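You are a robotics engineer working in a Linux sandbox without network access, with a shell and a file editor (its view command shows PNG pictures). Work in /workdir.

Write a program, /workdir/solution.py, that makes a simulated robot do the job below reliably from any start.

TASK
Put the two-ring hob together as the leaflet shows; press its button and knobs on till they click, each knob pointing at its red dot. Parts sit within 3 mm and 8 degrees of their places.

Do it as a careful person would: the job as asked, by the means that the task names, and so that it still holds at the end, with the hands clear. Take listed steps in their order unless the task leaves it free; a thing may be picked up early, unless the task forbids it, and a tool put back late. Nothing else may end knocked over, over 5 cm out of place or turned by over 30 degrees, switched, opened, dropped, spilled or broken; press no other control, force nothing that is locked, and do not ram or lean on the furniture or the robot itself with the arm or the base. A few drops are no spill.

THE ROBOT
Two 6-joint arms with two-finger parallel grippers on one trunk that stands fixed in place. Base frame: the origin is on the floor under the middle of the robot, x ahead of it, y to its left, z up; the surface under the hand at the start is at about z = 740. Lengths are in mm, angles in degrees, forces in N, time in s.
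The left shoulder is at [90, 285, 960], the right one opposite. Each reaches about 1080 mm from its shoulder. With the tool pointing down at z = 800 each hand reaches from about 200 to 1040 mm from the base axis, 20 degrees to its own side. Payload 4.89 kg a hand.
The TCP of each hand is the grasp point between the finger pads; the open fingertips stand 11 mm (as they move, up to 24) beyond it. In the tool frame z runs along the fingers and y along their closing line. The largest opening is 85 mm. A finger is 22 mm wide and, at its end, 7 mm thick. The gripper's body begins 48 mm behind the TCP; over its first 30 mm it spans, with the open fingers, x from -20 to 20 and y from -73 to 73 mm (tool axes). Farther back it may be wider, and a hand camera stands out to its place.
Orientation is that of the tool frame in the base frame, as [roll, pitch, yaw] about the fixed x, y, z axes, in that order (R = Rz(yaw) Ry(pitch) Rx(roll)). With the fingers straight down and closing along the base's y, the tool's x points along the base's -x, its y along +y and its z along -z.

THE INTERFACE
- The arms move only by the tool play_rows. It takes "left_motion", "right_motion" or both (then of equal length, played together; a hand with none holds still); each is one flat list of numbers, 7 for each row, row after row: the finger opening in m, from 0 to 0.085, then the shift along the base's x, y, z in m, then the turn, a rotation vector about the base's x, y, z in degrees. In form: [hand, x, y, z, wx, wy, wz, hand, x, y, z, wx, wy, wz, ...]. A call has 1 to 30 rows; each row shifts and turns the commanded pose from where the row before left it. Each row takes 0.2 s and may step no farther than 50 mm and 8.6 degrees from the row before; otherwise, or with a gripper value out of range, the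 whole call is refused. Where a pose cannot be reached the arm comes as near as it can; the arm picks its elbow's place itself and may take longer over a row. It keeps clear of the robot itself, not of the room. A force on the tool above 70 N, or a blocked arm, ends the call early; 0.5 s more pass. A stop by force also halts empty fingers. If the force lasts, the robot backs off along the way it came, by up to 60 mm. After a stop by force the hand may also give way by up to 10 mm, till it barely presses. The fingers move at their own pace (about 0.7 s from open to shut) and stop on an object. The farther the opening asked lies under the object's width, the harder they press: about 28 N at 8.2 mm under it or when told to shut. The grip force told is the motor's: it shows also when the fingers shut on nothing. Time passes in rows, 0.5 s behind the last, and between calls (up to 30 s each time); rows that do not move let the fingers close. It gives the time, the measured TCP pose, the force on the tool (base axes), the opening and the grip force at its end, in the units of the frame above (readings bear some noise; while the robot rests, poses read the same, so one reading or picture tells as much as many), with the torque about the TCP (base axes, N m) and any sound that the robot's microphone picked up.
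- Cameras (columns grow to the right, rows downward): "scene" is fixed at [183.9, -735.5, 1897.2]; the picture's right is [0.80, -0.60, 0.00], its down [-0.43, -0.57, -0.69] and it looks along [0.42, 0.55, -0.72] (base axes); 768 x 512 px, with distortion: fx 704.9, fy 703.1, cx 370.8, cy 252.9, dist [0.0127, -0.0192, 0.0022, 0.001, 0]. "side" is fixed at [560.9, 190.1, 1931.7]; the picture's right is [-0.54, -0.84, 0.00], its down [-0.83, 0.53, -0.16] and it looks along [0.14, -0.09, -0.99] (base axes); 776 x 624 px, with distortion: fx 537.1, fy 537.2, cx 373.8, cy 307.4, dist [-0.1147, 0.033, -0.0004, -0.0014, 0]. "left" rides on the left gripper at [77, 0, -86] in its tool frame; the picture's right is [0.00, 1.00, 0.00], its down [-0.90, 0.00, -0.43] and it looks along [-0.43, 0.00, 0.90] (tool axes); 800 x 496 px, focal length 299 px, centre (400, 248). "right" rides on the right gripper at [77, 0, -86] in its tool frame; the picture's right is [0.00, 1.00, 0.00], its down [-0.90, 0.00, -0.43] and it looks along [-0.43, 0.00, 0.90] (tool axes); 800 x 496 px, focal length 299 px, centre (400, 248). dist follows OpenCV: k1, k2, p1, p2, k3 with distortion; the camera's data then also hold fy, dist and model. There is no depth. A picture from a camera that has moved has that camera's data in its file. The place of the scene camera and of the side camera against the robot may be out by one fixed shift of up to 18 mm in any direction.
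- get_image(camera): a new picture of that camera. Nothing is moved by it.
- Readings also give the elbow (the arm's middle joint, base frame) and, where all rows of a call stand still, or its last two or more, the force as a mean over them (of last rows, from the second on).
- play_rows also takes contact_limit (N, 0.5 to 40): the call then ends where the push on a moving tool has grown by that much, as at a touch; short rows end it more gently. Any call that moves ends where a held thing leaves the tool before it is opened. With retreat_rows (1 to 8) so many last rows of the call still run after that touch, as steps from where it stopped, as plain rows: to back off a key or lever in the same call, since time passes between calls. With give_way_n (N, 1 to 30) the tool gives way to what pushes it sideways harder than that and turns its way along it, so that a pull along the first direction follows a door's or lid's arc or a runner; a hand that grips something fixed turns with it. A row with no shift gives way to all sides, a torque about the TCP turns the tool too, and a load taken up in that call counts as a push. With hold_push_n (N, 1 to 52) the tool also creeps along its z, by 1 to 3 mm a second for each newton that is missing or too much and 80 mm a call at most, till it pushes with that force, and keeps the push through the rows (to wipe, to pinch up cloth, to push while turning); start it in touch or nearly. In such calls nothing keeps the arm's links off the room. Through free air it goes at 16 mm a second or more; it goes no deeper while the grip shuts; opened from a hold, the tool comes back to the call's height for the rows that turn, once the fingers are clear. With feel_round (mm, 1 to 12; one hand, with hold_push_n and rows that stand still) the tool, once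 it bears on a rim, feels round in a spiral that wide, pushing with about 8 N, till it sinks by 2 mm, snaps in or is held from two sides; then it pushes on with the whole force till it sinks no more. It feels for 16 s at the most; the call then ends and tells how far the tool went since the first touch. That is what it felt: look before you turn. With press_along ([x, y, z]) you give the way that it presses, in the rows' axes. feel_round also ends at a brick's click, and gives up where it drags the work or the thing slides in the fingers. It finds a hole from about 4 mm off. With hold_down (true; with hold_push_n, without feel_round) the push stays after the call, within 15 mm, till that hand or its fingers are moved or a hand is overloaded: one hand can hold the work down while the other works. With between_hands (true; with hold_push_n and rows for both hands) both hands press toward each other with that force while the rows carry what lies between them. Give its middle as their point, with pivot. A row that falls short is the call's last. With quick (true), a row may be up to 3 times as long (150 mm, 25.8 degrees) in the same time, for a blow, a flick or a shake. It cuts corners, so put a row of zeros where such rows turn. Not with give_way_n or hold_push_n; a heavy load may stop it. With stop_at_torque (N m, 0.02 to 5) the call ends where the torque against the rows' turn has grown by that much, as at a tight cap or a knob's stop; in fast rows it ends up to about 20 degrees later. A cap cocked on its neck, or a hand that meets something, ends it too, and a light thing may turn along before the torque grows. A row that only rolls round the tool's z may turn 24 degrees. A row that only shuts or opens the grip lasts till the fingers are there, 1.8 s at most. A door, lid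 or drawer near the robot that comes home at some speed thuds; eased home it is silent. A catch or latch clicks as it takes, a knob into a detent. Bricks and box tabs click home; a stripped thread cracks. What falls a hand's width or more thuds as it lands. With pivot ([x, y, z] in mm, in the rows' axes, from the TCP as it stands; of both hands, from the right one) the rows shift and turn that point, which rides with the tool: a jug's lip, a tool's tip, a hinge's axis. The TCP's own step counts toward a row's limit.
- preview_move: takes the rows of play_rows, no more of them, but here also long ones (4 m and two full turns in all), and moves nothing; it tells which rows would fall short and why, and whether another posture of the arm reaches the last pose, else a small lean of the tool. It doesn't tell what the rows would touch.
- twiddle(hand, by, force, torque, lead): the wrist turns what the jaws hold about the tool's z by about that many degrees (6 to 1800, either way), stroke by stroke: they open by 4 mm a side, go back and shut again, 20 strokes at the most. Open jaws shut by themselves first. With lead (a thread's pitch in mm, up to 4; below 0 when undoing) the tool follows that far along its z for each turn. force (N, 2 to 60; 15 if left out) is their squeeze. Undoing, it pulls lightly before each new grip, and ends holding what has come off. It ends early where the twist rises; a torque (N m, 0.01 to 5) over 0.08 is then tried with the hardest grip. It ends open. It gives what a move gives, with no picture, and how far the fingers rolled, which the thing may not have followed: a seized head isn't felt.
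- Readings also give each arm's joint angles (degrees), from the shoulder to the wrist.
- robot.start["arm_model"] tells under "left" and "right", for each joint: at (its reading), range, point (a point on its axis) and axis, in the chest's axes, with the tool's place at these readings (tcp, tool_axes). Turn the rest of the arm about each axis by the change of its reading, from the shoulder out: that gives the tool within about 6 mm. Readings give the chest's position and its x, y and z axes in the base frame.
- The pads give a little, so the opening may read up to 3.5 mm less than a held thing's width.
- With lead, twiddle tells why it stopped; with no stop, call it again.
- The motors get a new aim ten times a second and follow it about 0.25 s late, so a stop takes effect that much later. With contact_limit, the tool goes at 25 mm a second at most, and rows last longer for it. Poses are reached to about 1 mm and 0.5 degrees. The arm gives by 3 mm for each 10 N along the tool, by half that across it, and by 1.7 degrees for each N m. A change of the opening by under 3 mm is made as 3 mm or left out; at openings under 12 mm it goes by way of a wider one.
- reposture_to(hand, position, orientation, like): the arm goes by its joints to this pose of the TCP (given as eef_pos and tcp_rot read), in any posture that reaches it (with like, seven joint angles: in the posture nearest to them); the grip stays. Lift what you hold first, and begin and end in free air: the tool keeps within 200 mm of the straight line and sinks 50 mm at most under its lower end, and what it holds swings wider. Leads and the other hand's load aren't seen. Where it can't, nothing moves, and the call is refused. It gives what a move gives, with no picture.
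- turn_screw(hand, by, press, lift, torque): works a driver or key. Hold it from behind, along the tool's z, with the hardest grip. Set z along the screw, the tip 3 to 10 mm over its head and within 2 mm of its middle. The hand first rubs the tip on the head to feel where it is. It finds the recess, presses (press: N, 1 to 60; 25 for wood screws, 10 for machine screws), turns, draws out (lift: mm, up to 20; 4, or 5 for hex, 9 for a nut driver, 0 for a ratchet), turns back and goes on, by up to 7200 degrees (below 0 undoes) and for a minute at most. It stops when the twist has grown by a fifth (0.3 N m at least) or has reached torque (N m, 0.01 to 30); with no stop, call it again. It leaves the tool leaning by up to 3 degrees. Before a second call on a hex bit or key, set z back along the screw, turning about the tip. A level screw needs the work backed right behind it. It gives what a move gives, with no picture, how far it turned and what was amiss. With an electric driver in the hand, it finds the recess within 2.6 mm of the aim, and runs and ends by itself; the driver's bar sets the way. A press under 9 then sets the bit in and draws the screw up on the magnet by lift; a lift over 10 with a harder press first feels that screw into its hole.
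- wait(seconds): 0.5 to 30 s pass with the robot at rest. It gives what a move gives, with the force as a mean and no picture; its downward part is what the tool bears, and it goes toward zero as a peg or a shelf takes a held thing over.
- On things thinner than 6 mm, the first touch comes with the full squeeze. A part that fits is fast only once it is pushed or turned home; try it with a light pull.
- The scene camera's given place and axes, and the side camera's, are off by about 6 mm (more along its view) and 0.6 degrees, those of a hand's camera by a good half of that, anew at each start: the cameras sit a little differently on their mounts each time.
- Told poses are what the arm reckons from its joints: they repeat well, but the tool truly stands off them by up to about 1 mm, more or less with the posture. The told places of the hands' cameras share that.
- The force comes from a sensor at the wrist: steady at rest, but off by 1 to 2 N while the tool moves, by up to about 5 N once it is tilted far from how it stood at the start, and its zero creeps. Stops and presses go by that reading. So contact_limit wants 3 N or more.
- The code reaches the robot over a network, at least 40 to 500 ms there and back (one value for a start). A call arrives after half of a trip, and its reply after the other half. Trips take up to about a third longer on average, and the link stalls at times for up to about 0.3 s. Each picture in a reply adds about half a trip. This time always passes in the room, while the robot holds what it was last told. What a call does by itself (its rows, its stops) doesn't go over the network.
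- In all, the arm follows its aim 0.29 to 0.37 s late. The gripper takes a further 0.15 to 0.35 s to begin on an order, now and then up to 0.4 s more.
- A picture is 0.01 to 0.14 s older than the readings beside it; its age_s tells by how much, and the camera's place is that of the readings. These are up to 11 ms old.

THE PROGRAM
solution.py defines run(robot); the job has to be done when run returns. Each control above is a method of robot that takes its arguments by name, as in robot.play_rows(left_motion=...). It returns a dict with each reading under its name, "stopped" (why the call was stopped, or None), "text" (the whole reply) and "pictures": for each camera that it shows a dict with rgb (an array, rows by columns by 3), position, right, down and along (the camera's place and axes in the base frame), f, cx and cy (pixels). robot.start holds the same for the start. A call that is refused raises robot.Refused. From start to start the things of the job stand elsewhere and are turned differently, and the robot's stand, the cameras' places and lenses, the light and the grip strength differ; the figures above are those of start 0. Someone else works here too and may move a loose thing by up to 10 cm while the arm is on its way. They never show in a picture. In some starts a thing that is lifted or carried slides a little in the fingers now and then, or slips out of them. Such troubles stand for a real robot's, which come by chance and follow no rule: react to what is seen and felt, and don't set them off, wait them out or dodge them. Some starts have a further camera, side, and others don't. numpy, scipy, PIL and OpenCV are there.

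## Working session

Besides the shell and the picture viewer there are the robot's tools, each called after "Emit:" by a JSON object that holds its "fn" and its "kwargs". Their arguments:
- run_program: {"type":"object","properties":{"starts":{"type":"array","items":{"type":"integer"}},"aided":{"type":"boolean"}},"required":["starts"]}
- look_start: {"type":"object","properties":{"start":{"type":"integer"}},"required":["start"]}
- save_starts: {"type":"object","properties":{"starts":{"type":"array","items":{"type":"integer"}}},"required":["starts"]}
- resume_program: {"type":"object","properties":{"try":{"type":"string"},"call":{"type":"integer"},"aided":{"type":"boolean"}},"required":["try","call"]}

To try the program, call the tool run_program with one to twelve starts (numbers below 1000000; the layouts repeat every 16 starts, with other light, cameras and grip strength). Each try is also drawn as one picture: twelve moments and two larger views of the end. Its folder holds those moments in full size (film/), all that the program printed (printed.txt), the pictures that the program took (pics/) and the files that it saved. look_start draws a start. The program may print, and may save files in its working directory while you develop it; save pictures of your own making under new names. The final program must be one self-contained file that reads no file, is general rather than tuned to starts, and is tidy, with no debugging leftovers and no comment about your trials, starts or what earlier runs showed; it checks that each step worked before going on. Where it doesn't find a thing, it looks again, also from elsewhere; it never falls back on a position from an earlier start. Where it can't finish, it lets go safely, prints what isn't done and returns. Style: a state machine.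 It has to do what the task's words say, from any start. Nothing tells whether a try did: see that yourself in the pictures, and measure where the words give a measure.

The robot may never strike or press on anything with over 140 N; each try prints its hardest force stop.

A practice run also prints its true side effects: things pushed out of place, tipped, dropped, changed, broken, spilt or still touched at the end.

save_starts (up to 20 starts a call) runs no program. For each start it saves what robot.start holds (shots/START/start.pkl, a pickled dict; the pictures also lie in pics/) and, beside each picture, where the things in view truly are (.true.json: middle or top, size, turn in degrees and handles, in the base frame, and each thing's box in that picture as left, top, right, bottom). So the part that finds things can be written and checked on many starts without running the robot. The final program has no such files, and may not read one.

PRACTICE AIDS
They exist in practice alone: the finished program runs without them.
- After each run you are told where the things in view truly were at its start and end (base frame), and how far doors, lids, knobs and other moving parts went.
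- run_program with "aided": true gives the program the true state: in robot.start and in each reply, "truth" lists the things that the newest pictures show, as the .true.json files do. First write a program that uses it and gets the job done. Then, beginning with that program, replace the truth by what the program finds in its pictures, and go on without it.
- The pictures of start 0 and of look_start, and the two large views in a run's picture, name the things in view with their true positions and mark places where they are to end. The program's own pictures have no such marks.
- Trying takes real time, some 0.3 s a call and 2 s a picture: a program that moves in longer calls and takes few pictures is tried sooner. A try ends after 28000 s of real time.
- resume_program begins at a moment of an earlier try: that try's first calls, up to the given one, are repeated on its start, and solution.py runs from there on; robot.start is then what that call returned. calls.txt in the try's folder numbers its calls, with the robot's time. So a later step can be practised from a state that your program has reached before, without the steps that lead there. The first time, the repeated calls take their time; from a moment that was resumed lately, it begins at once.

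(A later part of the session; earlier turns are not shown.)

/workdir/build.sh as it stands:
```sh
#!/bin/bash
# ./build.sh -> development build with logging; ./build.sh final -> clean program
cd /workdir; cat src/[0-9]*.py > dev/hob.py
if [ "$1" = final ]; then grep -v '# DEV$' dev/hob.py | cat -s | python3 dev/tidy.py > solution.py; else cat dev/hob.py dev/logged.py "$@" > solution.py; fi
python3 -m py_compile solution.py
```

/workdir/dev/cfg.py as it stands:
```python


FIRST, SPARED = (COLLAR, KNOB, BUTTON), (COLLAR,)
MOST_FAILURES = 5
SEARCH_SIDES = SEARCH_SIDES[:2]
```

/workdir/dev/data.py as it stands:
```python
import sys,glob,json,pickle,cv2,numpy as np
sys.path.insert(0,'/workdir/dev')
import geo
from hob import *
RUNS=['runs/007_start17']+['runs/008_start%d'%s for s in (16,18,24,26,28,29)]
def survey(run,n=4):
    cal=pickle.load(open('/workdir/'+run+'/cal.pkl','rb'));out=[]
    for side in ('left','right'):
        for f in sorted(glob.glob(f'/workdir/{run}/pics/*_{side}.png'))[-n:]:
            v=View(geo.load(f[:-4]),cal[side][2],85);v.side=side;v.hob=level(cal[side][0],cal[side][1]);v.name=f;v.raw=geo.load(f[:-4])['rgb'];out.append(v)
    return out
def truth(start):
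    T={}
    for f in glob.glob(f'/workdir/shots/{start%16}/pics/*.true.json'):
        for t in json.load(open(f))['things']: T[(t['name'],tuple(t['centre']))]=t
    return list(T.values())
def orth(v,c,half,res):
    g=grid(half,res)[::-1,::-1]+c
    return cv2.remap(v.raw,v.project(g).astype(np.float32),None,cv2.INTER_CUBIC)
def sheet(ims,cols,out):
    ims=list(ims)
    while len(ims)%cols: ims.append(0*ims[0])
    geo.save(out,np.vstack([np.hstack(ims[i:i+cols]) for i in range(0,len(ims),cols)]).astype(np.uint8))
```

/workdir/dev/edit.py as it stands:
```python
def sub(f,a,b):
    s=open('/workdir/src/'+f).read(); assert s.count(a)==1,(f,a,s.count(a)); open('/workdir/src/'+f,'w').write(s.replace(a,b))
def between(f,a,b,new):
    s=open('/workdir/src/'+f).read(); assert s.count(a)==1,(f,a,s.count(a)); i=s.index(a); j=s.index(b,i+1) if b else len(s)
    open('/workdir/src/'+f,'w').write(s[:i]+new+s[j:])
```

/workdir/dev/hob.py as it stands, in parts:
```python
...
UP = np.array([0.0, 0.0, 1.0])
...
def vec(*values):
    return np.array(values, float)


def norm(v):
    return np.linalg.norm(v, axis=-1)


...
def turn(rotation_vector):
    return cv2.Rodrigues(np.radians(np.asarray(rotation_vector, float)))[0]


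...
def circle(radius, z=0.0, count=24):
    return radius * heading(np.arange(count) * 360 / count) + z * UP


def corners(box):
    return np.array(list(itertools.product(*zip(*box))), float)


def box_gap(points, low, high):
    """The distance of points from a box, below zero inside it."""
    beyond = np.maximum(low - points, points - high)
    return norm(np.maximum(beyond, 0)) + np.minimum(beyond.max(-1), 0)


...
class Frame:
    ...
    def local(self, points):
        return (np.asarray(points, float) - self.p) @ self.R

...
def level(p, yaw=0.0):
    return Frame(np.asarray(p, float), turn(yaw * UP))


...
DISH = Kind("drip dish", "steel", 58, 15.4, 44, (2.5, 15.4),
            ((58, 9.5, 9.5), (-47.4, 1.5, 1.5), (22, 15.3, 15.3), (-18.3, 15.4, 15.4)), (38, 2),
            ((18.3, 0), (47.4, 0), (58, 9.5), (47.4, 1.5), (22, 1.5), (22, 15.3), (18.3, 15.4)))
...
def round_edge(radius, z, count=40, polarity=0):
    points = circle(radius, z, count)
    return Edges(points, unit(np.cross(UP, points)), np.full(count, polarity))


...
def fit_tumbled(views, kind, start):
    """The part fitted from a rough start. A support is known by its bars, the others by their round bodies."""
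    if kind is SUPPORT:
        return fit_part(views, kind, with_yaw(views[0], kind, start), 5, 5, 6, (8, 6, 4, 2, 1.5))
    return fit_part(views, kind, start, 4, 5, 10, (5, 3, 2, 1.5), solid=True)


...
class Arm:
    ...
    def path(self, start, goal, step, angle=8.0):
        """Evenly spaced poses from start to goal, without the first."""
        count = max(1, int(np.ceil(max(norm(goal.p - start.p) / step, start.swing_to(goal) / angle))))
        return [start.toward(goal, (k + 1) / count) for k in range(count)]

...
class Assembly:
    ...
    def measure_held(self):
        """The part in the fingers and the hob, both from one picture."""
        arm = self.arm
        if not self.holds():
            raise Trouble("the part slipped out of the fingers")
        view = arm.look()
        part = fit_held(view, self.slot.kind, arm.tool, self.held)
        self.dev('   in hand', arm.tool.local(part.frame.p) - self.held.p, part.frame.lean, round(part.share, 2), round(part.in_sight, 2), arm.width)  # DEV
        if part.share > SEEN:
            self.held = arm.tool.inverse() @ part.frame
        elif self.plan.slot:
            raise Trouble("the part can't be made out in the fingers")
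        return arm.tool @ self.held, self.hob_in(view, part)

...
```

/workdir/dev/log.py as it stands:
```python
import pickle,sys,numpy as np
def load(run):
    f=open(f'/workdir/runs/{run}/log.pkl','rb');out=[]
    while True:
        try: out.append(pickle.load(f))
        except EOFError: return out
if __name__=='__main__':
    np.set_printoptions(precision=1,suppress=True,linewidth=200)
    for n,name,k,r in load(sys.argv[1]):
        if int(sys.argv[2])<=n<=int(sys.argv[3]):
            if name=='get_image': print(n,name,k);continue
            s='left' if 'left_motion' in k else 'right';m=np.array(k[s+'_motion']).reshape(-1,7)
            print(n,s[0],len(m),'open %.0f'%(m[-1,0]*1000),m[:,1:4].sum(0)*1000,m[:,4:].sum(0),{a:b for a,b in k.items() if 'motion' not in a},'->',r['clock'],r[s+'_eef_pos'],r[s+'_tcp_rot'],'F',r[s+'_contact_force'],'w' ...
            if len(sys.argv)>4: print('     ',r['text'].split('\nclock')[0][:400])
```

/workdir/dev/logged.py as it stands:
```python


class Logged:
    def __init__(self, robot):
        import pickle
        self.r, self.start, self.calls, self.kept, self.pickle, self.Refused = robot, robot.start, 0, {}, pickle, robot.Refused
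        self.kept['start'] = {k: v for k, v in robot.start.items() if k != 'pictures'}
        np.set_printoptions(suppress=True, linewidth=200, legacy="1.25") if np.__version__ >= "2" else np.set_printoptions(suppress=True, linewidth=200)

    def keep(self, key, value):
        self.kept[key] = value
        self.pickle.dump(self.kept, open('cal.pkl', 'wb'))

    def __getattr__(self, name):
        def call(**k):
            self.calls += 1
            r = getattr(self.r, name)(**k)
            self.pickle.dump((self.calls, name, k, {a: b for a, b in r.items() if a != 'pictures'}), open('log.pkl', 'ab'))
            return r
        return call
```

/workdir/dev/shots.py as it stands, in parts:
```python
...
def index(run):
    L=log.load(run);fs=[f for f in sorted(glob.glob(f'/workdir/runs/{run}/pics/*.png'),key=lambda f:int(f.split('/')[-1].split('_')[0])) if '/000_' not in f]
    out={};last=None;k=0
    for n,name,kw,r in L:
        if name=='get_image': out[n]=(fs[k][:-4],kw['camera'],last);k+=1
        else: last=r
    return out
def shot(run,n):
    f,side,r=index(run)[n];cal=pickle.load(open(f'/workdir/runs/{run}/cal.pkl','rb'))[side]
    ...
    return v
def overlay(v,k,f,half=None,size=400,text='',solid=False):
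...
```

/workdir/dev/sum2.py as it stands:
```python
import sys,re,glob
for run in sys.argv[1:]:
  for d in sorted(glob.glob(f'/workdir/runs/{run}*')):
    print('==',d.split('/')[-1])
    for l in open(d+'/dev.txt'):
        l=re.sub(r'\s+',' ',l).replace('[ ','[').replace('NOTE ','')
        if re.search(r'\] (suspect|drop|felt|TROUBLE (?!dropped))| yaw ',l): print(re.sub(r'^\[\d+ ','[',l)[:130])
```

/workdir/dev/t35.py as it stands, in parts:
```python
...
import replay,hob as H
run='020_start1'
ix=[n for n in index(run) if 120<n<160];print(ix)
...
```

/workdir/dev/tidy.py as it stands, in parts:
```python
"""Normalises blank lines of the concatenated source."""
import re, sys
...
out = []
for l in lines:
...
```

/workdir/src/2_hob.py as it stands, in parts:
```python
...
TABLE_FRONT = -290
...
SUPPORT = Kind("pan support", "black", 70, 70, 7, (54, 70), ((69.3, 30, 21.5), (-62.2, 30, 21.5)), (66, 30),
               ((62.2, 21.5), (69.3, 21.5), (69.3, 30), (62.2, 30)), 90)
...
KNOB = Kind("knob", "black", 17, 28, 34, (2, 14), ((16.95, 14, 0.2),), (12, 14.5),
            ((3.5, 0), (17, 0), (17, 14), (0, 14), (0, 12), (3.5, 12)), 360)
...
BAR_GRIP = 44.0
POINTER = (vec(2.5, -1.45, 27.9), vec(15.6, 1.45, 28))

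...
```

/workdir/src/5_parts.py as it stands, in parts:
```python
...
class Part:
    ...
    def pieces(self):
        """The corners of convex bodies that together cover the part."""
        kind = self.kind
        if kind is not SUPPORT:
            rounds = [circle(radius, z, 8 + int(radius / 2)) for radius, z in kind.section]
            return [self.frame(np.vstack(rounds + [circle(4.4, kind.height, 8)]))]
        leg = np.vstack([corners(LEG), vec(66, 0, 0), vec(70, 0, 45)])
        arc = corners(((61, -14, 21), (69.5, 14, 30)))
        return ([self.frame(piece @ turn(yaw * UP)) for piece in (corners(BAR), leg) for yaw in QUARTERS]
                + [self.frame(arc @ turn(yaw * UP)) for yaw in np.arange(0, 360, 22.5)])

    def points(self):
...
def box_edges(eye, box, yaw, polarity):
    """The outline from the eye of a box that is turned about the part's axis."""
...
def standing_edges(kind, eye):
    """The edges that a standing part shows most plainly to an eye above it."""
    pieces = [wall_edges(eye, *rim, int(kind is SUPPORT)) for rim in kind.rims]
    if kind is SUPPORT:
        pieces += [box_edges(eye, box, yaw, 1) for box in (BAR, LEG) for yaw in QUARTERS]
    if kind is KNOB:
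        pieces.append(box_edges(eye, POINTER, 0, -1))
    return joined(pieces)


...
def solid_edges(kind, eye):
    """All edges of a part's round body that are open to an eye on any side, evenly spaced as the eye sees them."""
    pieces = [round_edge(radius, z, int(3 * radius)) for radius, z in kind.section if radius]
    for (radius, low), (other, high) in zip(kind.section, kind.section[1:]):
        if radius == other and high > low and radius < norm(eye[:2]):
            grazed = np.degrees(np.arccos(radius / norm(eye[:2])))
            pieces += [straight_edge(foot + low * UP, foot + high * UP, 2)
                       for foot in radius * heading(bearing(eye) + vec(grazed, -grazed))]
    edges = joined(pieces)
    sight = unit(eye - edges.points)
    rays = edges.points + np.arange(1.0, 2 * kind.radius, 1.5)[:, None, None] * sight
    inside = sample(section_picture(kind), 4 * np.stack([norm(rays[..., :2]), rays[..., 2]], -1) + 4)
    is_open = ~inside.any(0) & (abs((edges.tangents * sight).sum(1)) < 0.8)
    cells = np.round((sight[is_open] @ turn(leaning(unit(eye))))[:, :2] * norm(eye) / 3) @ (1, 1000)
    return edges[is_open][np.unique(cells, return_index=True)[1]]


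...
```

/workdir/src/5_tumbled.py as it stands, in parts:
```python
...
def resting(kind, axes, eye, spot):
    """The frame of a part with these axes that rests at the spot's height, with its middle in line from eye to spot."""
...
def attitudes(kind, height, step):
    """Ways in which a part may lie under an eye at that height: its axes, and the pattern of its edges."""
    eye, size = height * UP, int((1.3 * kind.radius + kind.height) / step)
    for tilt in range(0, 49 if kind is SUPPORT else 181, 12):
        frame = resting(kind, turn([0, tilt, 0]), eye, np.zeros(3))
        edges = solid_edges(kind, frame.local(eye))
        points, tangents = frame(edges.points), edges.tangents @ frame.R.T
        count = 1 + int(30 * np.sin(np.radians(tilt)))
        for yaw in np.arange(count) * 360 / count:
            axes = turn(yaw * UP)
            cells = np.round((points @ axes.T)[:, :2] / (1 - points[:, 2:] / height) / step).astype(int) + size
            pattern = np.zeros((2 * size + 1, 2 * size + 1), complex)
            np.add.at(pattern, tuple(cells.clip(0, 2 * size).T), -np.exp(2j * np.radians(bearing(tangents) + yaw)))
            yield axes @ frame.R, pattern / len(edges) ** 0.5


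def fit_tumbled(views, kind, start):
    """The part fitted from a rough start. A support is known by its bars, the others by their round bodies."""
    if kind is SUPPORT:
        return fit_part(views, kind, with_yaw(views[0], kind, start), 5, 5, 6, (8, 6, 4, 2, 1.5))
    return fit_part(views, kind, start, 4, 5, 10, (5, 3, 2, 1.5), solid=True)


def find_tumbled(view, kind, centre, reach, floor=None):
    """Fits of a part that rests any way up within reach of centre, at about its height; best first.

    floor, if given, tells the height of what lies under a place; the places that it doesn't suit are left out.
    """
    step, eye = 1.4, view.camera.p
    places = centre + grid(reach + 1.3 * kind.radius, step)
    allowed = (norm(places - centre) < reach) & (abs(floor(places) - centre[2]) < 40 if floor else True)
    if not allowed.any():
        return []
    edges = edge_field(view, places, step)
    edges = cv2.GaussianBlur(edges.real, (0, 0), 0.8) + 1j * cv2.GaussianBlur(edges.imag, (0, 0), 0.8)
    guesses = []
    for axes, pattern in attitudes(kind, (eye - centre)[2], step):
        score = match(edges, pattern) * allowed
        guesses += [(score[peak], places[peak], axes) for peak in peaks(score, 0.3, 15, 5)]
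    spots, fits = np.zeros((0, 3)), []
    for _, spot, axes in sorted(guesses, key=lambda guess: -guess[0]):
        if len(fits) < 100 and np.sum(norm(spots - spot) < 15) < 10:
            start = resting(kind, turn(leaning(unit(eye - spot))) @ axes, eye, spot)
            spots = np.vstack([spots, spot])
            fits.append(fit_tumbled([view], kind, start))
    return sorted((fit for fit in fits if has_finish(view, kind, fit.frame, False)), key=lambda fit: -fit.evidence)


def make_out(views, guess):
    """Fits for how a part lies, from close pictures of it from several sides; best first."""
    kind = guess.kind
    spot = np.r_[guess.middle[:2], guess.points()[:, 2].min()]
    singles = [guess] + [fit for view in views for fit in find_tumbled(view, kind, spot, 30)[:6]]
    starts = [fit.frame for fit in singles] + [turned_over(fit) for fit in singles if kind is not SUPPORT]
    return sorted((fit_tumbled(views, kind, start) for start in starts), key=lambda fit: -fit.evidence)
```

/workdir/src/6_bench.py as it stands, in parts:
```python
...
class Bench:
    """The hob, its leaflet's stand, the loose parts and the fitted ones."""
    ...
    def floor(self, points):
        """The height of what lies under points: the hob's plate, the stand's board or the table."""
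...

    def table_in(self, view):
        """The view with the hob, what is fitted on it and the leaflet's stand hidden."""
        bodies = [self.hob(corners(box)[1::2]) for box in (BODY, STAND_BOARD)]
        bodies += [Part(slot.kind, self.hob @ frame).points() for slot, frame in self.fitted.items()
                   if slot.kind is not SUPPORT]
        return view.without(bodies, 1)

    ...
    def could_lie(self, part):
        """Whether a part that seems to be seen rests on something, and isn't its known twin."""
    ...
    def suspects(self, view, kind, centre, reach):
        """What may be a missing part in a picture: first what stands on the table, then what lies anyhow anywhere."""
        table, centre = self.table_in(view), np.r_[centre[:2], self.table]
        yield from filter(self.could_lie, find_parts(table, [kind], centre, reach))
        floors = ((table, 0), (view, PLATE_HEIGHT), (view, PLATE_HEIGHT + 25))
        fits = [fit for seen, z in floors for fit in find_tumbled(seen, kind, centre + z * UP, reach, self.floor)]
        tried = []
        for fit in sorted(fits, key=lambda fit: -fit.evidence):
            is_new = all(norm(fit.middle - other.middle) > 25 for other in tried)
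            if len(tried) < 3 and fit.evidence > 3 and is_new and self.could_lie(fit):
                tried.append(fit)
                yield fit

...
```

View /workdir/v/a.png

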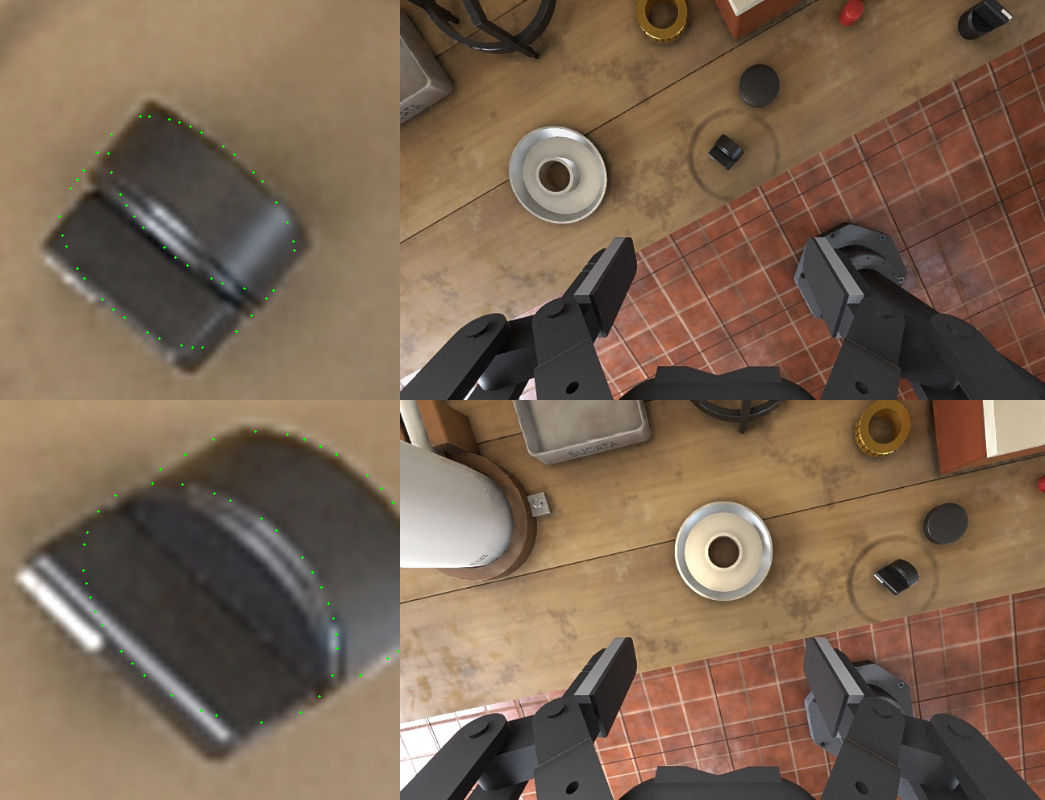

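```bash
cd /workdir && python3 - <<'EOF'
import sys; sys.path.insert(0,'dev')
from edit import *
sub('2_hob.py','''POINTER = ''','''FIN = (vec(-16.5, -4.4, 14), vec(16.5, 4.4, 28))
POINTER = ''')
F='5_parts.py'
sub(F,'''            return [self.frame(np.vstack(rounds + [circle(4.4, kind.height, 8)]))]
''','''            return [self.frame(np.vstack(rounds + [corners(FIN)] * (kind is KNOB)))]
''')
sub(F,'''    """All edges of a part's round body that are open to an eye on any side, evenly spaced as the eye sees them."""
    pieces = [round_edge(radius, z, int(3 * radius)) for radius, z in kind.section if radius]
''','''    """All edges of a part's body that are open to an eye on any side, evenly spaced as the eye sees them."""
    pieces = [round_edge(radius, z, int(3 * radius)) for radius, z in kind.section if radius]
    if kind is KNOB:
        pieces.append(box_edges(eye, FIN, 0, 0))
''')
sub(F,'''    is_open = ~inside.any(0) &''','''    if kind is KNOB:
        inside |= box_gap(rays, *FIN) < -0.3
    is_open = ~inside.any(0) &''')
T='5_tumbled.py'
sub(T,'''    for tilt in range(0, 49 if kind is SUPPORT else 181, 12):
        frame = resting(kind, turn([0, tilt, 0]), eye, np.zeros(3))
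''','''    rolls = (90, 0) if kind is KNOB else (0,)
    for tilt, roll in itertools.product(range(0, 49 if kind is SUPPORT else 181, 12), rolls):
        frame = resting(kind, turn([0, tilt, 0]) @ turn(roll * UP), eye, np.zeros(3))
''')
sub(T,'''        count = 1 + int(30 * np.sin(np.radians(tilt)))
''','''        count = max(1 + int(30 * np.sin(np.radians(tilt))), 13 * (kind is KNOB))
''')
sub(T,'''def find_tumbled(view, kind, centre, reach, floor=None):
    """Fits of a part that rests any way up within reach of centre, at about its height; best first.

    floor, if given, tells the height of what lies under a place; the places that it doesn't suit are left out.
    """
''','''def find_tumbled(view, kind, centre, reach, bears=None):
    """Fits of a part that rests any way up within reach of centre, at about its height; best first.

    bears, if given, tells the places at which there is something to rest on.
    """
''')
sub(T,"(abs(floor(places) - centre[2]) < 40 if floor else True)","(bears(places) if bears else True)")
B='6_bench.py'
sub(B,'''    def table_in(self''','''    def bears(self, points):
        """Whether points are at about the height of something that could bear a part there."""
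        return (abs(self.floor(points) - points[..., 2]) < 40) & (self.hob.local(points)[..., 0] > TABLE_FRONT)

    def table_in(self''')
sub(B,"reach, self.floor)]","reach, self.bears)]")
EOF
./build.sh; cat > dev/t36.py <<'EOF'
from shots import *
import time
ims=[]
for run,n,c in (('020_start1',131,(706,260)),('020_start1',147,(706,260)),('020_start5',123,(567,20)),('020_start5',211,(577,22)),('020_start5',155,(543,-146))):
    ix=sorted(index(run));n=min(k for k in ix if k>=n)
    v=shot(run,n);b=Bench(v.hob);c=vec(*c,b.table);t0=time.time()
    fits=find_tumbled(b.table_in(v),KNOB,c,200,b.bears)
    print(run,n,'%.1fs'%(time.time()-t0));seen=[]
    for f in fits:
        if all(norm(f.middle-g.middle)>25 for g in seen) and len(seen)<3:
            seen.append(f);print('  ',f.middle,round(f.frame.tilt),round(f.share,2),round(f.evidence,1),f.count,b.could_lie(f))
    f=min(seen,key=lambda f:norm(f.middle-c))
    ims.append(overlay(v,KNOB,f.frame,solid=True,size=300))
    if n!=147 and run!='020_start1':
        vs=[b.table_in(shot(run,k)) for k in ix[ix.index(n)+1:][:3]]
        g=make_out(vs,f)[0];print('   made out',g.middle,round(g.frame.tilt),round(g.share,2),round(g.evidence,1),b.could_lie(g))
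        ims+=[overlay(w,KNOB,g.frame,solid=True,size=300) for w in vs[:2]]
sheet(ims,4,'/workdir/v/a.png')
EOF
cd dev; python3 t36.py
```

```text
020_start1 131 5.2s
   [707.12 256.06 755.79] 138 0.67 8.2 67 True
   [772.2  436.29 754.65] 10 0.64 6.4 72 True
   [865.63 249.62 767.72] 150 0.66 3.0 29 True
020_start1 147 5.3s
   [777.61 448.33 765.43] 173 0.84 14.9 51 True
   [705.7  258.96 754.54] 62 0.7 8.6 57 False
   [717.69 232.86 759.85] 117 0.56 0.4 52 True
020_start5 123 5.1s
   [567.45  19.7  757.44] 132 0.82 19.4 72 True
   [ 600.49 -135.55  749.39] 5 0.78 12.8 55 True
   [642.12 -26.15 756.35] 72 0.62 3.6 48 True
   made out [566.83  19.61 757.1 ] 132 0.82 48.8 False
020_start5 211 5.0s
   [577.51  22.42 757.77] 131 0.86 21.5 70 True
   [643.51 -25.59 758.85] 71 0.67 6.6 57 False
   [510.47 192.17 758.7 ] 70 0.6 2.6 48 True
   made out [577.12  22.31 757.97] 131 0.87 61.8 True
020_start5 155 5.2s
   [ 600.28 -136.54  752.6 ] 8 0.83 18.2 65 True
   [ 543.45 -145.98  747.51] 5 0.8 15.0 60 True
   [500.45  15.9  758.12] 98 0.58 2.0 60 True
   made out [ 542.73 -146.3   747.71] 2 0.84 57.6 True
```

View /workdir/v/a.png

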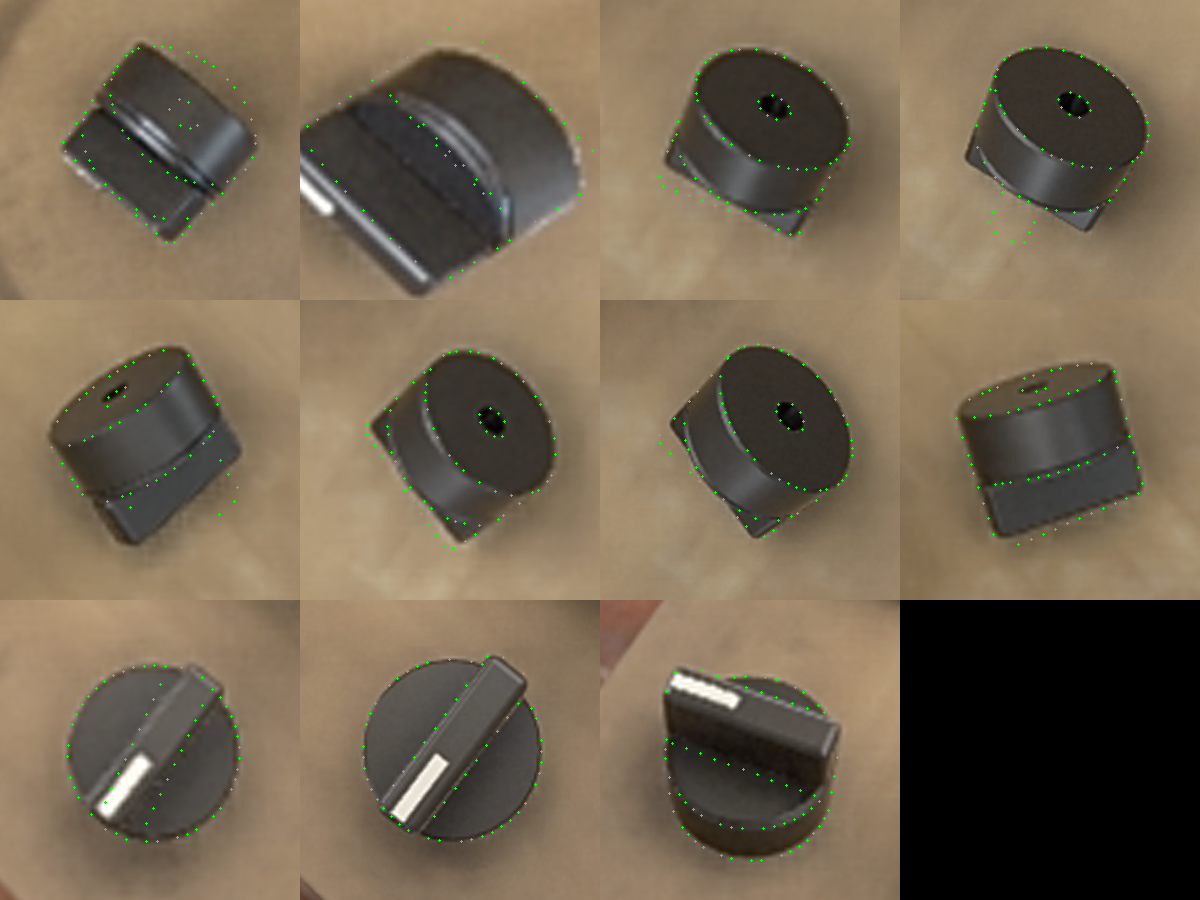

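```bash
cd /workdir/dev; cat > t37.py <<'EOF'
from shots import *
run='020_start1';vs=[shot(run,131),shot(run,147)];b=Bench(vs[0].hob)
res=[]
for yaw in range(0,360,20):
  for tilt in (75,90,105):
    for roll in (0,45,90,135):
      f=resting(KNOB,turn(yaw*UP)@turn([0,tilt,0])@turn(roll*UP),vec(706,257,3000),vec(706,257,b.table))
      res.append(fit_tumbled(vs,KNOB,f))
res.sort(key=lambda f:-f.evidence)
for f in res[:4]: print(f.middle,round(f.frame.tilt),f.frame.R[:,0],round(f.share,2),round(f.evidence,1),f.count,b.could_lie(f))
f=res[0];ims=[overlay(v,KNOB,f.frame,solid=True,size=400) for v in vs]
for v in vs:
    g=fit_tumbled([v],KNOB,f.frame);print(g.share,g.evidence,g.count)
sheet(ims,2,'/workdir/v/a.png')
EOF
python3 t37.py
```

```text
[708.62 252.7  757.55] 97 [-0.76 -0.22  0.61] 0.69 15.8 113 True
[708.24 254.35 758.08] 92 [-0.93 -0.36 -0.04] 0.69 15.5 110 True
[708.2  253.8  758.07] 94 [-0.06 -0.09 -0.99] 0.72 14.7 86 True
[708.05 254.59 757.77] 91 [-0.6  -0.23 -0.76] 0.68 12.3 94 True
0.7755102040816326 11.049999999999997 49
0.7288135593220338 10.549999999999994 59
```

View /workdir/v/a.png

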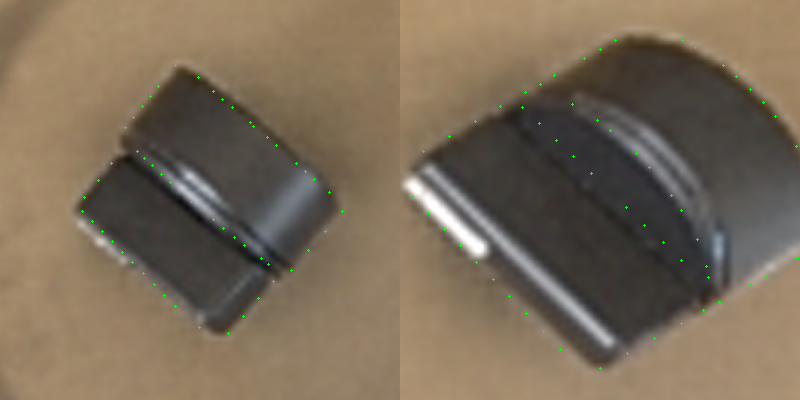

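```bash
cd /workdir && python3 - <<'EOF'
import sys; sys.path.insert(0,'dev')
from edit import *
F='5_parts.py'
sub(F,'''            return [self.frame(np.vstack(rounds + [corners(FIN)] * (kind is KNOB)))]
''','''            return [self.frame(np.vstack(rounds + [circle(4.4, kind.height, 8)]))]
''')
T='5_tumbled.py'
sub(T,'''    return sorted((fit_tumbled(views, kind, start) for start in starts), key=lambda fit: -fit.evidence)
''','''    fits = sorted((fit_tumbled(views, kind, start) for start in starts), key=lambda fit: -fit.evidence)
    if kind is KNOB:
        rolled = [fit.frame @ level(np.zeros(3), roll) for fit in fits[:6] for roll in range(30, 180, 30)]
        fits += [fit_tumbled(views, kind, start) for start in rolled]
    return sorted(fits, key=lambda fit: -fit.evidence)
''')
sub(T,'A support is known by its bars, the others by their round bodies.','A support is known by its bars, the others by their whole bodies.')
EOF
./build.sh; cd dev; python3 t36.py
```

```text
020_start1 131 4.8s
   [707.31 255.94 755.32] 138 0.69 9.6 68 True
   [772.2  436.29 754.65] 10 0.64 6.4 72 True
   [869.34 248.78 759.35] 97 0.61 2.4 41 True
020_start1 147 4.8s
   [777.83 448.28 764.91] 171 0.83 14.8 53 True
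   [705.7  258.96 754.54] 62 0.7 8.6 57 False
   [717.69 232.86 759.85] 117 0.56 0.4 52 True
020_start5 123 4.9s
   [567.58  19.5  755.31] 131 0.85 19.7 66 True
   [ 600.49 -135.55  749.39] 5 0.78 12.8 55 True
   [642.12 -26.15 756.35] 72 0.62 3.6 48 True
   made out [566.69  19.56 757.26] 132 0.84 54.5 True
020_start5 211 4.9s
   [577.73  22.29 756.58] 132 0.86 22.4 72 True
   [643.51 -25.59 758.85] 71 0.67 6.6 57 True
   [510.47 192.17 758.7 ] 70 0.6 2.6 48 True
   made out [577.07  22.32 757.94] 132 0.87 59.1 True
020_start5 155 5.1s
   [ 600.28 -136.54  752.6 ] 8 0.83 18.2 65 True
   [ 543.45 -145.98  747.51] 5 0.8 15.0 60 True
   [500.45  15.9  758.12] 98 0.58 2.0 60 True
   made out [ 542.73 -146.3   747.71] 2 0.84 57.6 True
```

View /workdir/v/a.png

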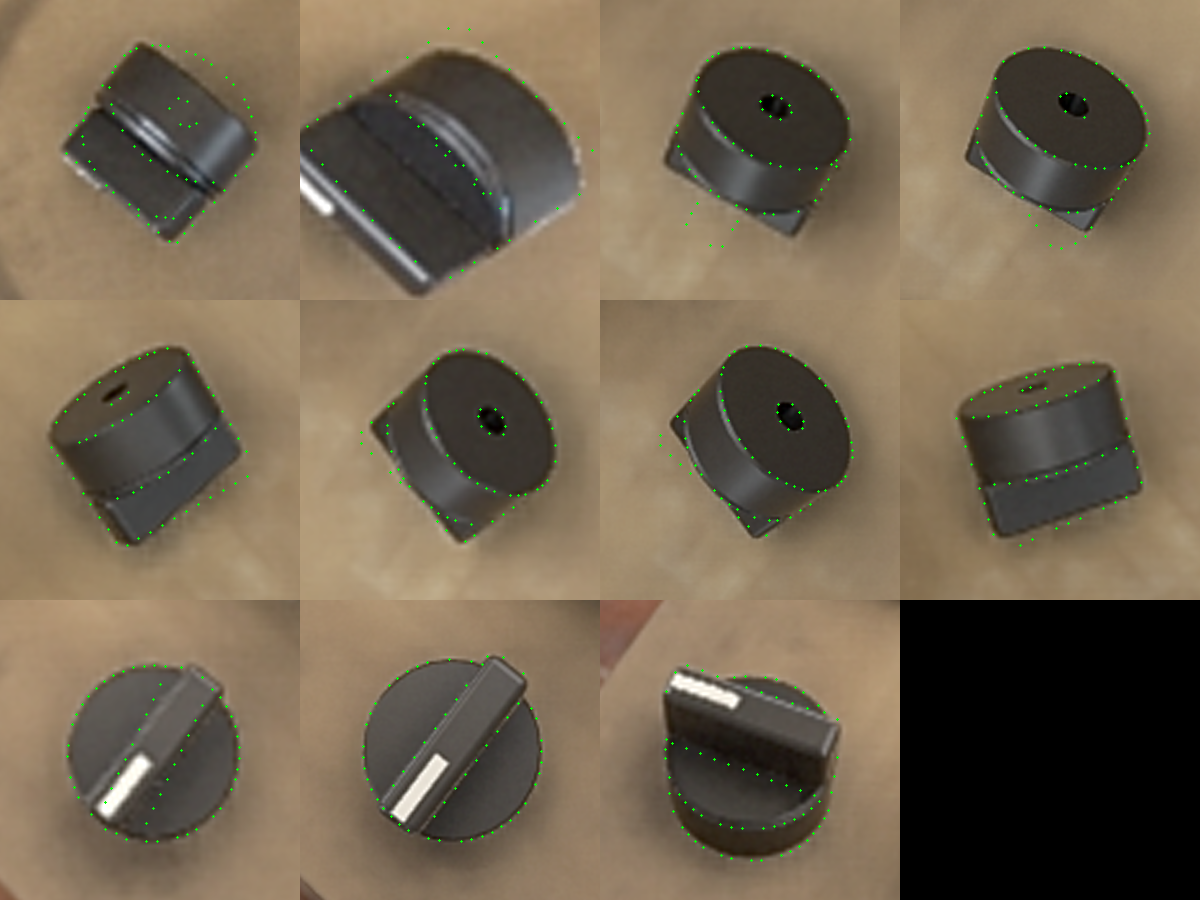

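```bash
cd /workdir && ./build.sh dev/cfg.py dev/exp_flip.py
```

```text
(no output)
```

Emit:
{"fn": "run_program", "kwargs": {"starts": [1,8,11]}}

```text
start 1: the program ran to its end; ended at 795 s after 416 calls; force stops 0; side effects: none; picture: runs/021_start1/film.png
truly, at the start (base frame, mm): drip dish middle [778.0, 448.0, 747.0], turned -116.0 degrees; large burner middle [1069.0, -294.0, 753.0], turned 81.0 degrees; large flame ring middle [871.0, 248.0, 747.0], turned -89.0 degrees; large burner cap middle [734.0, -291.0, 747.0], turned -79.0 degrees; pan support middle [973.0, 390.0, 775.0], turned 38.0 degrees; knob collar middle [753.0, 299.0, 744.0], turned -73.0 degrees; drip dish middle [751.0, -415.0, 747.0], turned 110.0 degrees; small burner middle [947.0, 250.0, 753.0], turned -99.0 degrees; small flame ring middle [900.0, -251.0, 747.0], turned 47.0 degrees; small burner cap middle [753.0, 190.0, 747.0], turned 42.0 degrees; pan support middle [931.0, -373.0, 775.0], turned -93.0 degrees; knob collar middle [751.0, -139.0, 744.0], turned 12.0 degrees; gas knob middle [713.0, 58.0, 754.0], turned 130.0 degrees; gas knob middle [698.0, -58.0, 754.0], turned 115.0 degrees; igniter button middle [774.0, 64.0, 748.0], turned -75.0 degrees
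truly, at the end (base frame, mm): drip dish middle [778.0, 448.0, 747.0], turned -116.0 degrees; large burner middle [1069.0, -294.0, 753.0], turned 81.0 degrees; large flame ring middle [871.0, 248.0, 747.0], turned -89.0 degrees; large burner cap middle [734.0, -291.0, 747.0], turned -79.0 degrees; pan support middle [973.0, 390.0, 775.0], turned 38.0 degrees; knob collar middle [835.0, 78.0, 814.0], turned -83.0 degrees; drip dish middle [751.0, -415.0, 747.0], turned 110.0 degrees; small burner middle [947.0, 250.0, 753.0], turned -99.0 degrees; small flame ring middle [900.0, -251.0, 747.0], turned 47.0 degrees; small burner cap middle [753.0, 190.0, 747.0], turned 42.0 degrees; pan support middle [931.0, -373.0, 775.0], turned -93.0 degrees; knob collar middle [834.0, -66.0, 814.0], turned -2.0 degrees; gas knob middle [834.0, 77.0, 833.0], turned -91.0 degrees; gas knob middle [834.0, -67.0, 833.0], turned -89.0 degrees; igniter button middle [834.0, 5.0, 819.0], turned 74.0 degrees
right knob collar: the part is no longer where it was
right knob collar: the right arm stopped in row 4 (right hand): the held thing left the tool; the commanded pose is now the measured one
Not done: left drip dish, right drip dish, large burner, small burner, large flame ring, small flame ring, large cap, small cap, left pan support, right pan support

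start 8: the program ran to its end; ended at 946 s after 469 calls; force stops 0; side effects: none; picture: runs/021_start8/film.png
truly, at the start (base frame, mm): drip dish middle [637.0, 327.0, 747.0], turned 31.0 degrees; large burner middle [915.0, -349.0, 753.0], turned -62.0 degrees; large flame ring middle [578.0, 149.0, 747.0], turned 69.0 degrees; large burner cap middle [674.0, -340.0, 747.0], turned 13.0 degrees; pan support middle [998.0, 304.0, 775.0], turned -97.0 degrees; knob collar middle [721.0, 158.0, 744.0], turned -117.0 degrees; drip dish middle [750.0, -476.0, 747.0], turned -78.0 degrees; small burner middle [917.0, 173.0, 753.0], turned 99.0 degrees; small flame ring middle [596.0, -223.0, 747.0], turned 10.0 degrees; small burner cap middle [830.0, 195.0, 747.0], turned 53.0 degrees; pan support middle [941.0, -500.0, 775.0], turned -113.0 degrees; knob collar middle [615.0, -440.0, 744.0], turned 100.0 degrees; gas knob middle [610.0, 50.0, 754.0], turned 128.0 degrees; gas knob middle [637.0, -142.0, 754.0], turned 64.0 degrees; igniter button middle [664.0, 46.0, 748.0], turned 174.0 degrees; two-ring hob middle [821.0, -95.0, 786.0], turned -90.0 degrees
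truly, at the end (base frame, mm): drip dish middle [637.0, 327.0, 747.0], turned 31.0 degrees; large burner middle [915.0, -349.0, 753.0], turned -62.0 degrees; large flame ring middle [578.0, 149.0, 747.0], turned 69.0 degrees; large burner cap middle [674.0, -340.0, 747.0], turned 13.0 degrees; pan support middle [998.0, 304.0, 775.0], turned -97.0 degrees; knob collar middle [735.0, -22.0, 814.0], turned -138.0 degrees; drip dish middle [750.0, -476.0, 747.0], turned -78.0 degrees; small burner middle [917.0, 173.0, 753.0], turned 99.0 degrees; small flame ring middle [596.0, -223.0, 747.0], turned 10.0 degrees; small burner cap middle [830.0, 195.0, 747.0], turned 53.0 degrees; pan support middle [941.0, -500.0, 775.0], turned -113.0 degrees; knob collar middle [735.0, -167.0, 814.0], turned 120.0 degrees; gas knob middle [735.0, -23.0, 833.0], turned -90.0 degrees; gas knob middle [734.0, -167.0, 833.0], turned -90.0 degrees; igniter button middle [734.0, -95.0, 819.0], turned -121.0 degrees; spray face middle [780.0, 630.0, 833.0], turned -90.0 degrees
Not done: left drip dish, right drip dish, large burner, small burner, large flame ring, small flame ring, large cap, small cap, left pan support, right pan support

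start 11: the program ran to its end; ended at 833 s after 429 calls; force stops 0; side effects: none; picture: runs/021_start11/film.png
truly, at the start (base frame, mm): drip dish middle [597.0, 369.0, 747.0], turned -173.0 degrees; large burner middle [795.0, -361.0, 753.0], turned -100.0 degrees; large flame ring middle [774.0, 155.0, 747.0], turned -6.0 degrees; large burner cap middle [515.0, -365.0, 747.0], turned -21.0 degrees; pan support middle [845.0, 297.0, 775.0], turned -91.0 degrees; knob collar middle [539.0, -42.0, 744.0], turned -108.0 degrees; drip dish middle [612.0, -521.0, 747.0], turned 162.0 degrees; small burner middle [670.0, 180.0, 753.0], turned -149.0 degrees; small flame ring middle [656.0, -394.0, 747.0], turned 18.0 degrees; small burner cap middle [518.0, 43.0, 747.0], turned 122.0 degrees; pan support middle [781.0, -493.0, 775.0], turned 100.0 degrees; knob collar middle [558.0, -203.0, 744.0], turned -78.0 degrees; gas knob middle [475.0, -102.0, 754.0], turned 28.0 degrees; gas knob middle [497.0, -184.0, 754.0], turned 87.0 degrees; igniter button middle [556.0, -127.0, 748.0], turned 106.0 degrees; two-ring hob middle [722.0, -95.0, 786.0], turned -90.0 degrees
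truly, at the end (base frame, mm): drip dish middle [597.0, 369.0, 747.0], turned -173.0 degrees; large burner middle [795.0, -361.0, 753.0], turned -100.0 degrees; large flame ring middle [774.0, 155.0, 747.0], turned -6.0 degrees; large burner cap middle [516.0, -368.0, 747.0], turned -21.0 degrees; pan support middle [845.0, 297.0, 775.0], turned -91.0 degrees; knob collar middle [635.0, -23.0, 814.0], turned -103.0 degrees; drip dish middle [612.0, -521.0, 747.0], turned 162.0 degrees; small burner middle [670.0, 180.0, 753.0], turned -149.0 degrees; small flame ring middle [656.0, -394.0, 747.0], turned 18.0 degrees; small burner cap middle [519.0, 51.0, 747.0], turned 122.0 degrees; pan support middle [781.0, -493.0, 775.0], turned 100.0 degrees; knob collar middle [635.0, -167.0, 814.0], turned -79.0 degrees; gas knob middle [634.0, -23.0, 833.0], turned -88.0 degrees; gas knob middle [634.0, -167.0, 833.0], turned -90.0 degrees; igniter button middle [543.0, 130.0, 750.0], turned -5.0 degrees; spray face middle [680.0, 630.0, 833.0], turned -90.0 degrees
Not done: left drip dish, right drip dish, large burner, small burner, large flame ring, small flame ring, large cap, small cap, left pan support, right pan support
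```

```bash
cd /workdir && python3 dev/sum2.py 021 | grep -v collar | cut -c1-120
```

```text
== 021_start1
[#90] TROUBLE the part is no longer where it was 
[#103] suspect [680.3 -143.8 744.7] 0 0.94 -> [680.1 -143.9 745.5] 1 0.88 87 
[#113] TROUBLE the right arm stopped in row 4 (right hand): the held thing left the tool; the commanded pose is now the 
[#128] suspect [725.2 -122.5 744.7] 0 0.92 -> [725.3 -122.4 745.3] 1 0.81 69 
[#148] left knob left yaw -170.0 -30.6 tilt 10 10 cost 3.89 
[#182] suspect [708.4 243.8 756.4] 64 0.67 -> [706.6 255.6 756.5] 91 0.85 50 
[#182] left knob left STAGE yaw -78.35 -46.31 tilt 60 -20 cost 7.95 
[#210] suspect [711. 24.4 747.7] 0 0.83 -> [710.8 24.4 748.3] 3 0.87 64 
[#210] left knob left yaw -90.0 -162.6 tilt 0 0 cost 2.88 
[#236] right knob right yaw 70.0 225.3 tilt 10 10 cost 3.68 
[#268] suspect [727.1 -25. 756.9] 89 0.74 -> [725.3 -11.7 756.8] 91 0.78 40 
[#268] right knob left STAGE yaw -85.3 -52.3 tilt 60 -20 cost 7.98 
[#298] suspect [710.7 -75.6 747.7] 0 0.88 -> [710.4 -75.3 748.3] 3 0.86 64 
[#298] right knob right yaw 100.0 31.8 tilt 10 10 cost 2.5 
[#320] felt [0. 0.1 1.6] [-0.1 -0.7 1.8] stopped in row 8 (right hand): it sank and bears again, or is held from two sid
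[#326] igniter button left yaw -180.0 -180.0 tilt 0 0 cost 0.96 
[#358] suspect [704. 0.3 751.9] 99 0.93 -> [703.9 -0.5 750.6] 87 0.93 34 
[#358] igniter button left STAGE yaw -89.94 -83.79 tilt 60 -20 cost 8.33 
[#388] suspect [743.4 44.4 747.7] 0 1.0 -> [743.1 44.1 748.3] 1 0.99 39 
[#388] igniter button left yaw -130.0 -130.0 tilt 0 0 cost 0.24 
== 021_start11
[#100] left knob left yaw -110.0 -228.2 tilt 10 10 cost 3.28 
[#133] suspect [553.8 136.4 755.6] 132 0.81 -> [553.4 135.8 757.7] 132 0.83 50 
[#133] left knob left STAGE yaw -259.21 -84.6 tilt -30 70 cost 14.31 
[#162] suspect [510.1 166.8 747. ] 0 0.92 -> [510.1 166.8 747.5] 4 0.83 55 
[#162] left knob left yaw -50.0 -233.2 tilt 10 10 cost 3.93 
[#187] right knob right yaw 130.0 313.1 tilt 10 10 cost 4.09 
[#218] suspect [544. 129.2 754.6] 133 0.79 -> [543.7 128.8 757.8] 133 0.9 66 
[#218] right knob right STAGE yaw 84.66 81.55 tilt -30 70 cost 14.24 
[#252] suspect [508.2 -207.7 747.2] 0 0.94 -> [508.1 -208. 748.8] 3 0.79 45 
[#252] right knob right yaw 120.0 133.6 tilt 0 0 cost 2.25 
[#271] felt [0.1 -0.9 2.2] [-0.5 -0.4 1.7] stopped in row 8 (right hand): it sank and bears again, or is held from two s
[#277] igniter button left yaw -160.0 -150.0 tilt 0 0 cost 0.31 
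[#310] suspect [508.4 -102.2 748.4] 9 0.73 -> [510.1 -99.2 750.5] 90 0.91 30 
[#310] igniter button left STAGE yaw -284.27 -104.84 tilt 60 -20 cost 7.78 
[#343] suspect [542.5 -156.3 747. ] 0 1.0 -> [543.4 -154.8 749.6] 178 0.98 49 
[#343] igniter button right STAGE yaw 240.0 79.03 tilt -40 70 cost 31.3 
[#372] suspect [545. -94.8 752.3] 99 0.76 -> [544.3 -93.7 750.4] 95 0.91 32 
[#372] igniter button left STAGE yaw -283.71 -66.26 tilt 60 -20 cost 9.11 
[#408] suspect [503.6 -135.7 747. ] 0 1.0 -> [504.9 -133.4 749.9] 177 0.92 40 
[#408] igniter button left STAGE yaw -240.0 -86.23 tilt -40 70 cost 30.96 
== 021_start8
[#99] left knob left yaw -180.0 -36.3 tilt 10 10 cost 3.87 
[#131] suspect [647. -67. 758.] 115 0.69 -> [644.3 -65.7 758.2] 146 0.57 3 
[#143] suspect [692.7 -81.9 757. ] 75 0.74 -> [699.4 -84.8 754.4] 108 0.41 -19 
[#152] suspect [560.7 -74.8 758.5] 73 0.68 -> [538.8 -89.1 756.6] 108 0.46 -15 
[#166] suspect [705.3 -20.4 826.3] 109 0.82 -> [724.7 -24.4 827.9] 151 0.56 2 
[#175] suspect [641.2 -70.4 754.8] 95 0.72 -> [641.5 -69.1 754.8] 87 0.81 39 
[#175] left knob right STAGE yaw 90.57 96.36 tilt -10 70 cost 12.06 
[#205] suspect [604.3 64.7 747.2] 0 0.98 -> [604.1 64.5 747.7] 2 0.81 54 
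[#205] left knob left yaw -90.0 -215.3 tilt 10 10 cost 3.22 
[#231] right knob right yaw 180.0 26.5 tilt 10 10 cost 4.03 
[#261] suspect [634.4 -74.2 755.5] 85 0.82 -> [632.4 -85.9 757.3] 88 0.71 28 
[#261] right knob right STAGE yaw 281.47 89.05 tilt 50 -30 cost 9.33 
[#291] suspect [630.9 -35. 747.2] 0 0.96 -> [630.5 -35.3 748.6] 2 0.79 47 
[#291] right knob right yaw 180.0 27.4 tilt 10 10 cost 3.89 
[#315] igniter button left yaw -170.0 -180.0 tilt 0 0 cost 0.44 
[#349] suspect [616. -107.8 749.9] 83 0.76 -> [601.1 -102.2 751.4] 95 0.92 30 
[#349] igniter button left STAGE yaw -283.96 -54.97 tilt 60 -20 cost 9.04 
[#383] suspect [604.1 -36.1 746.6] 0 1.0 -> [603.9 -36. 749. ] 179 0.99 50 
[#383] igniter button left STAGE yaw -270.0 -98.5 tilt -40 70 cost 31.86 
[#414] suspect [605.7 -97.9 750.7] 89 1.0 -> [604.9 -97.6 751.7] 90 0.91 30 
[#414] igniter button right STAGE yaw 95.71 48.45 tilt 60 -20 cost 7.82 
[#443] suspect [644.5 -30. 747.2] 0 1.0 -> [644.1 -30.5 748.9] 0 0.89 31 
[#443] igniter button left yaw -140.0 -140.0 tilt 0 0 cost 0.21 
```

```bash
cd /workdir && cat > dev/cfg.py <<'EOF'


FIRST, SPARED, SHARE, SKEW, SEED, TIMES = (DISH, SUPPORT), (), (-0.2, 0.95), 8, 1, 2
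MOST_FAILURES = 6
SEARCH_SIDES = SEARCH_SIDES[:1]
EOF
./build.sh dev/cfg.py dev/exp_drop.py
```

```text
(no output)
```

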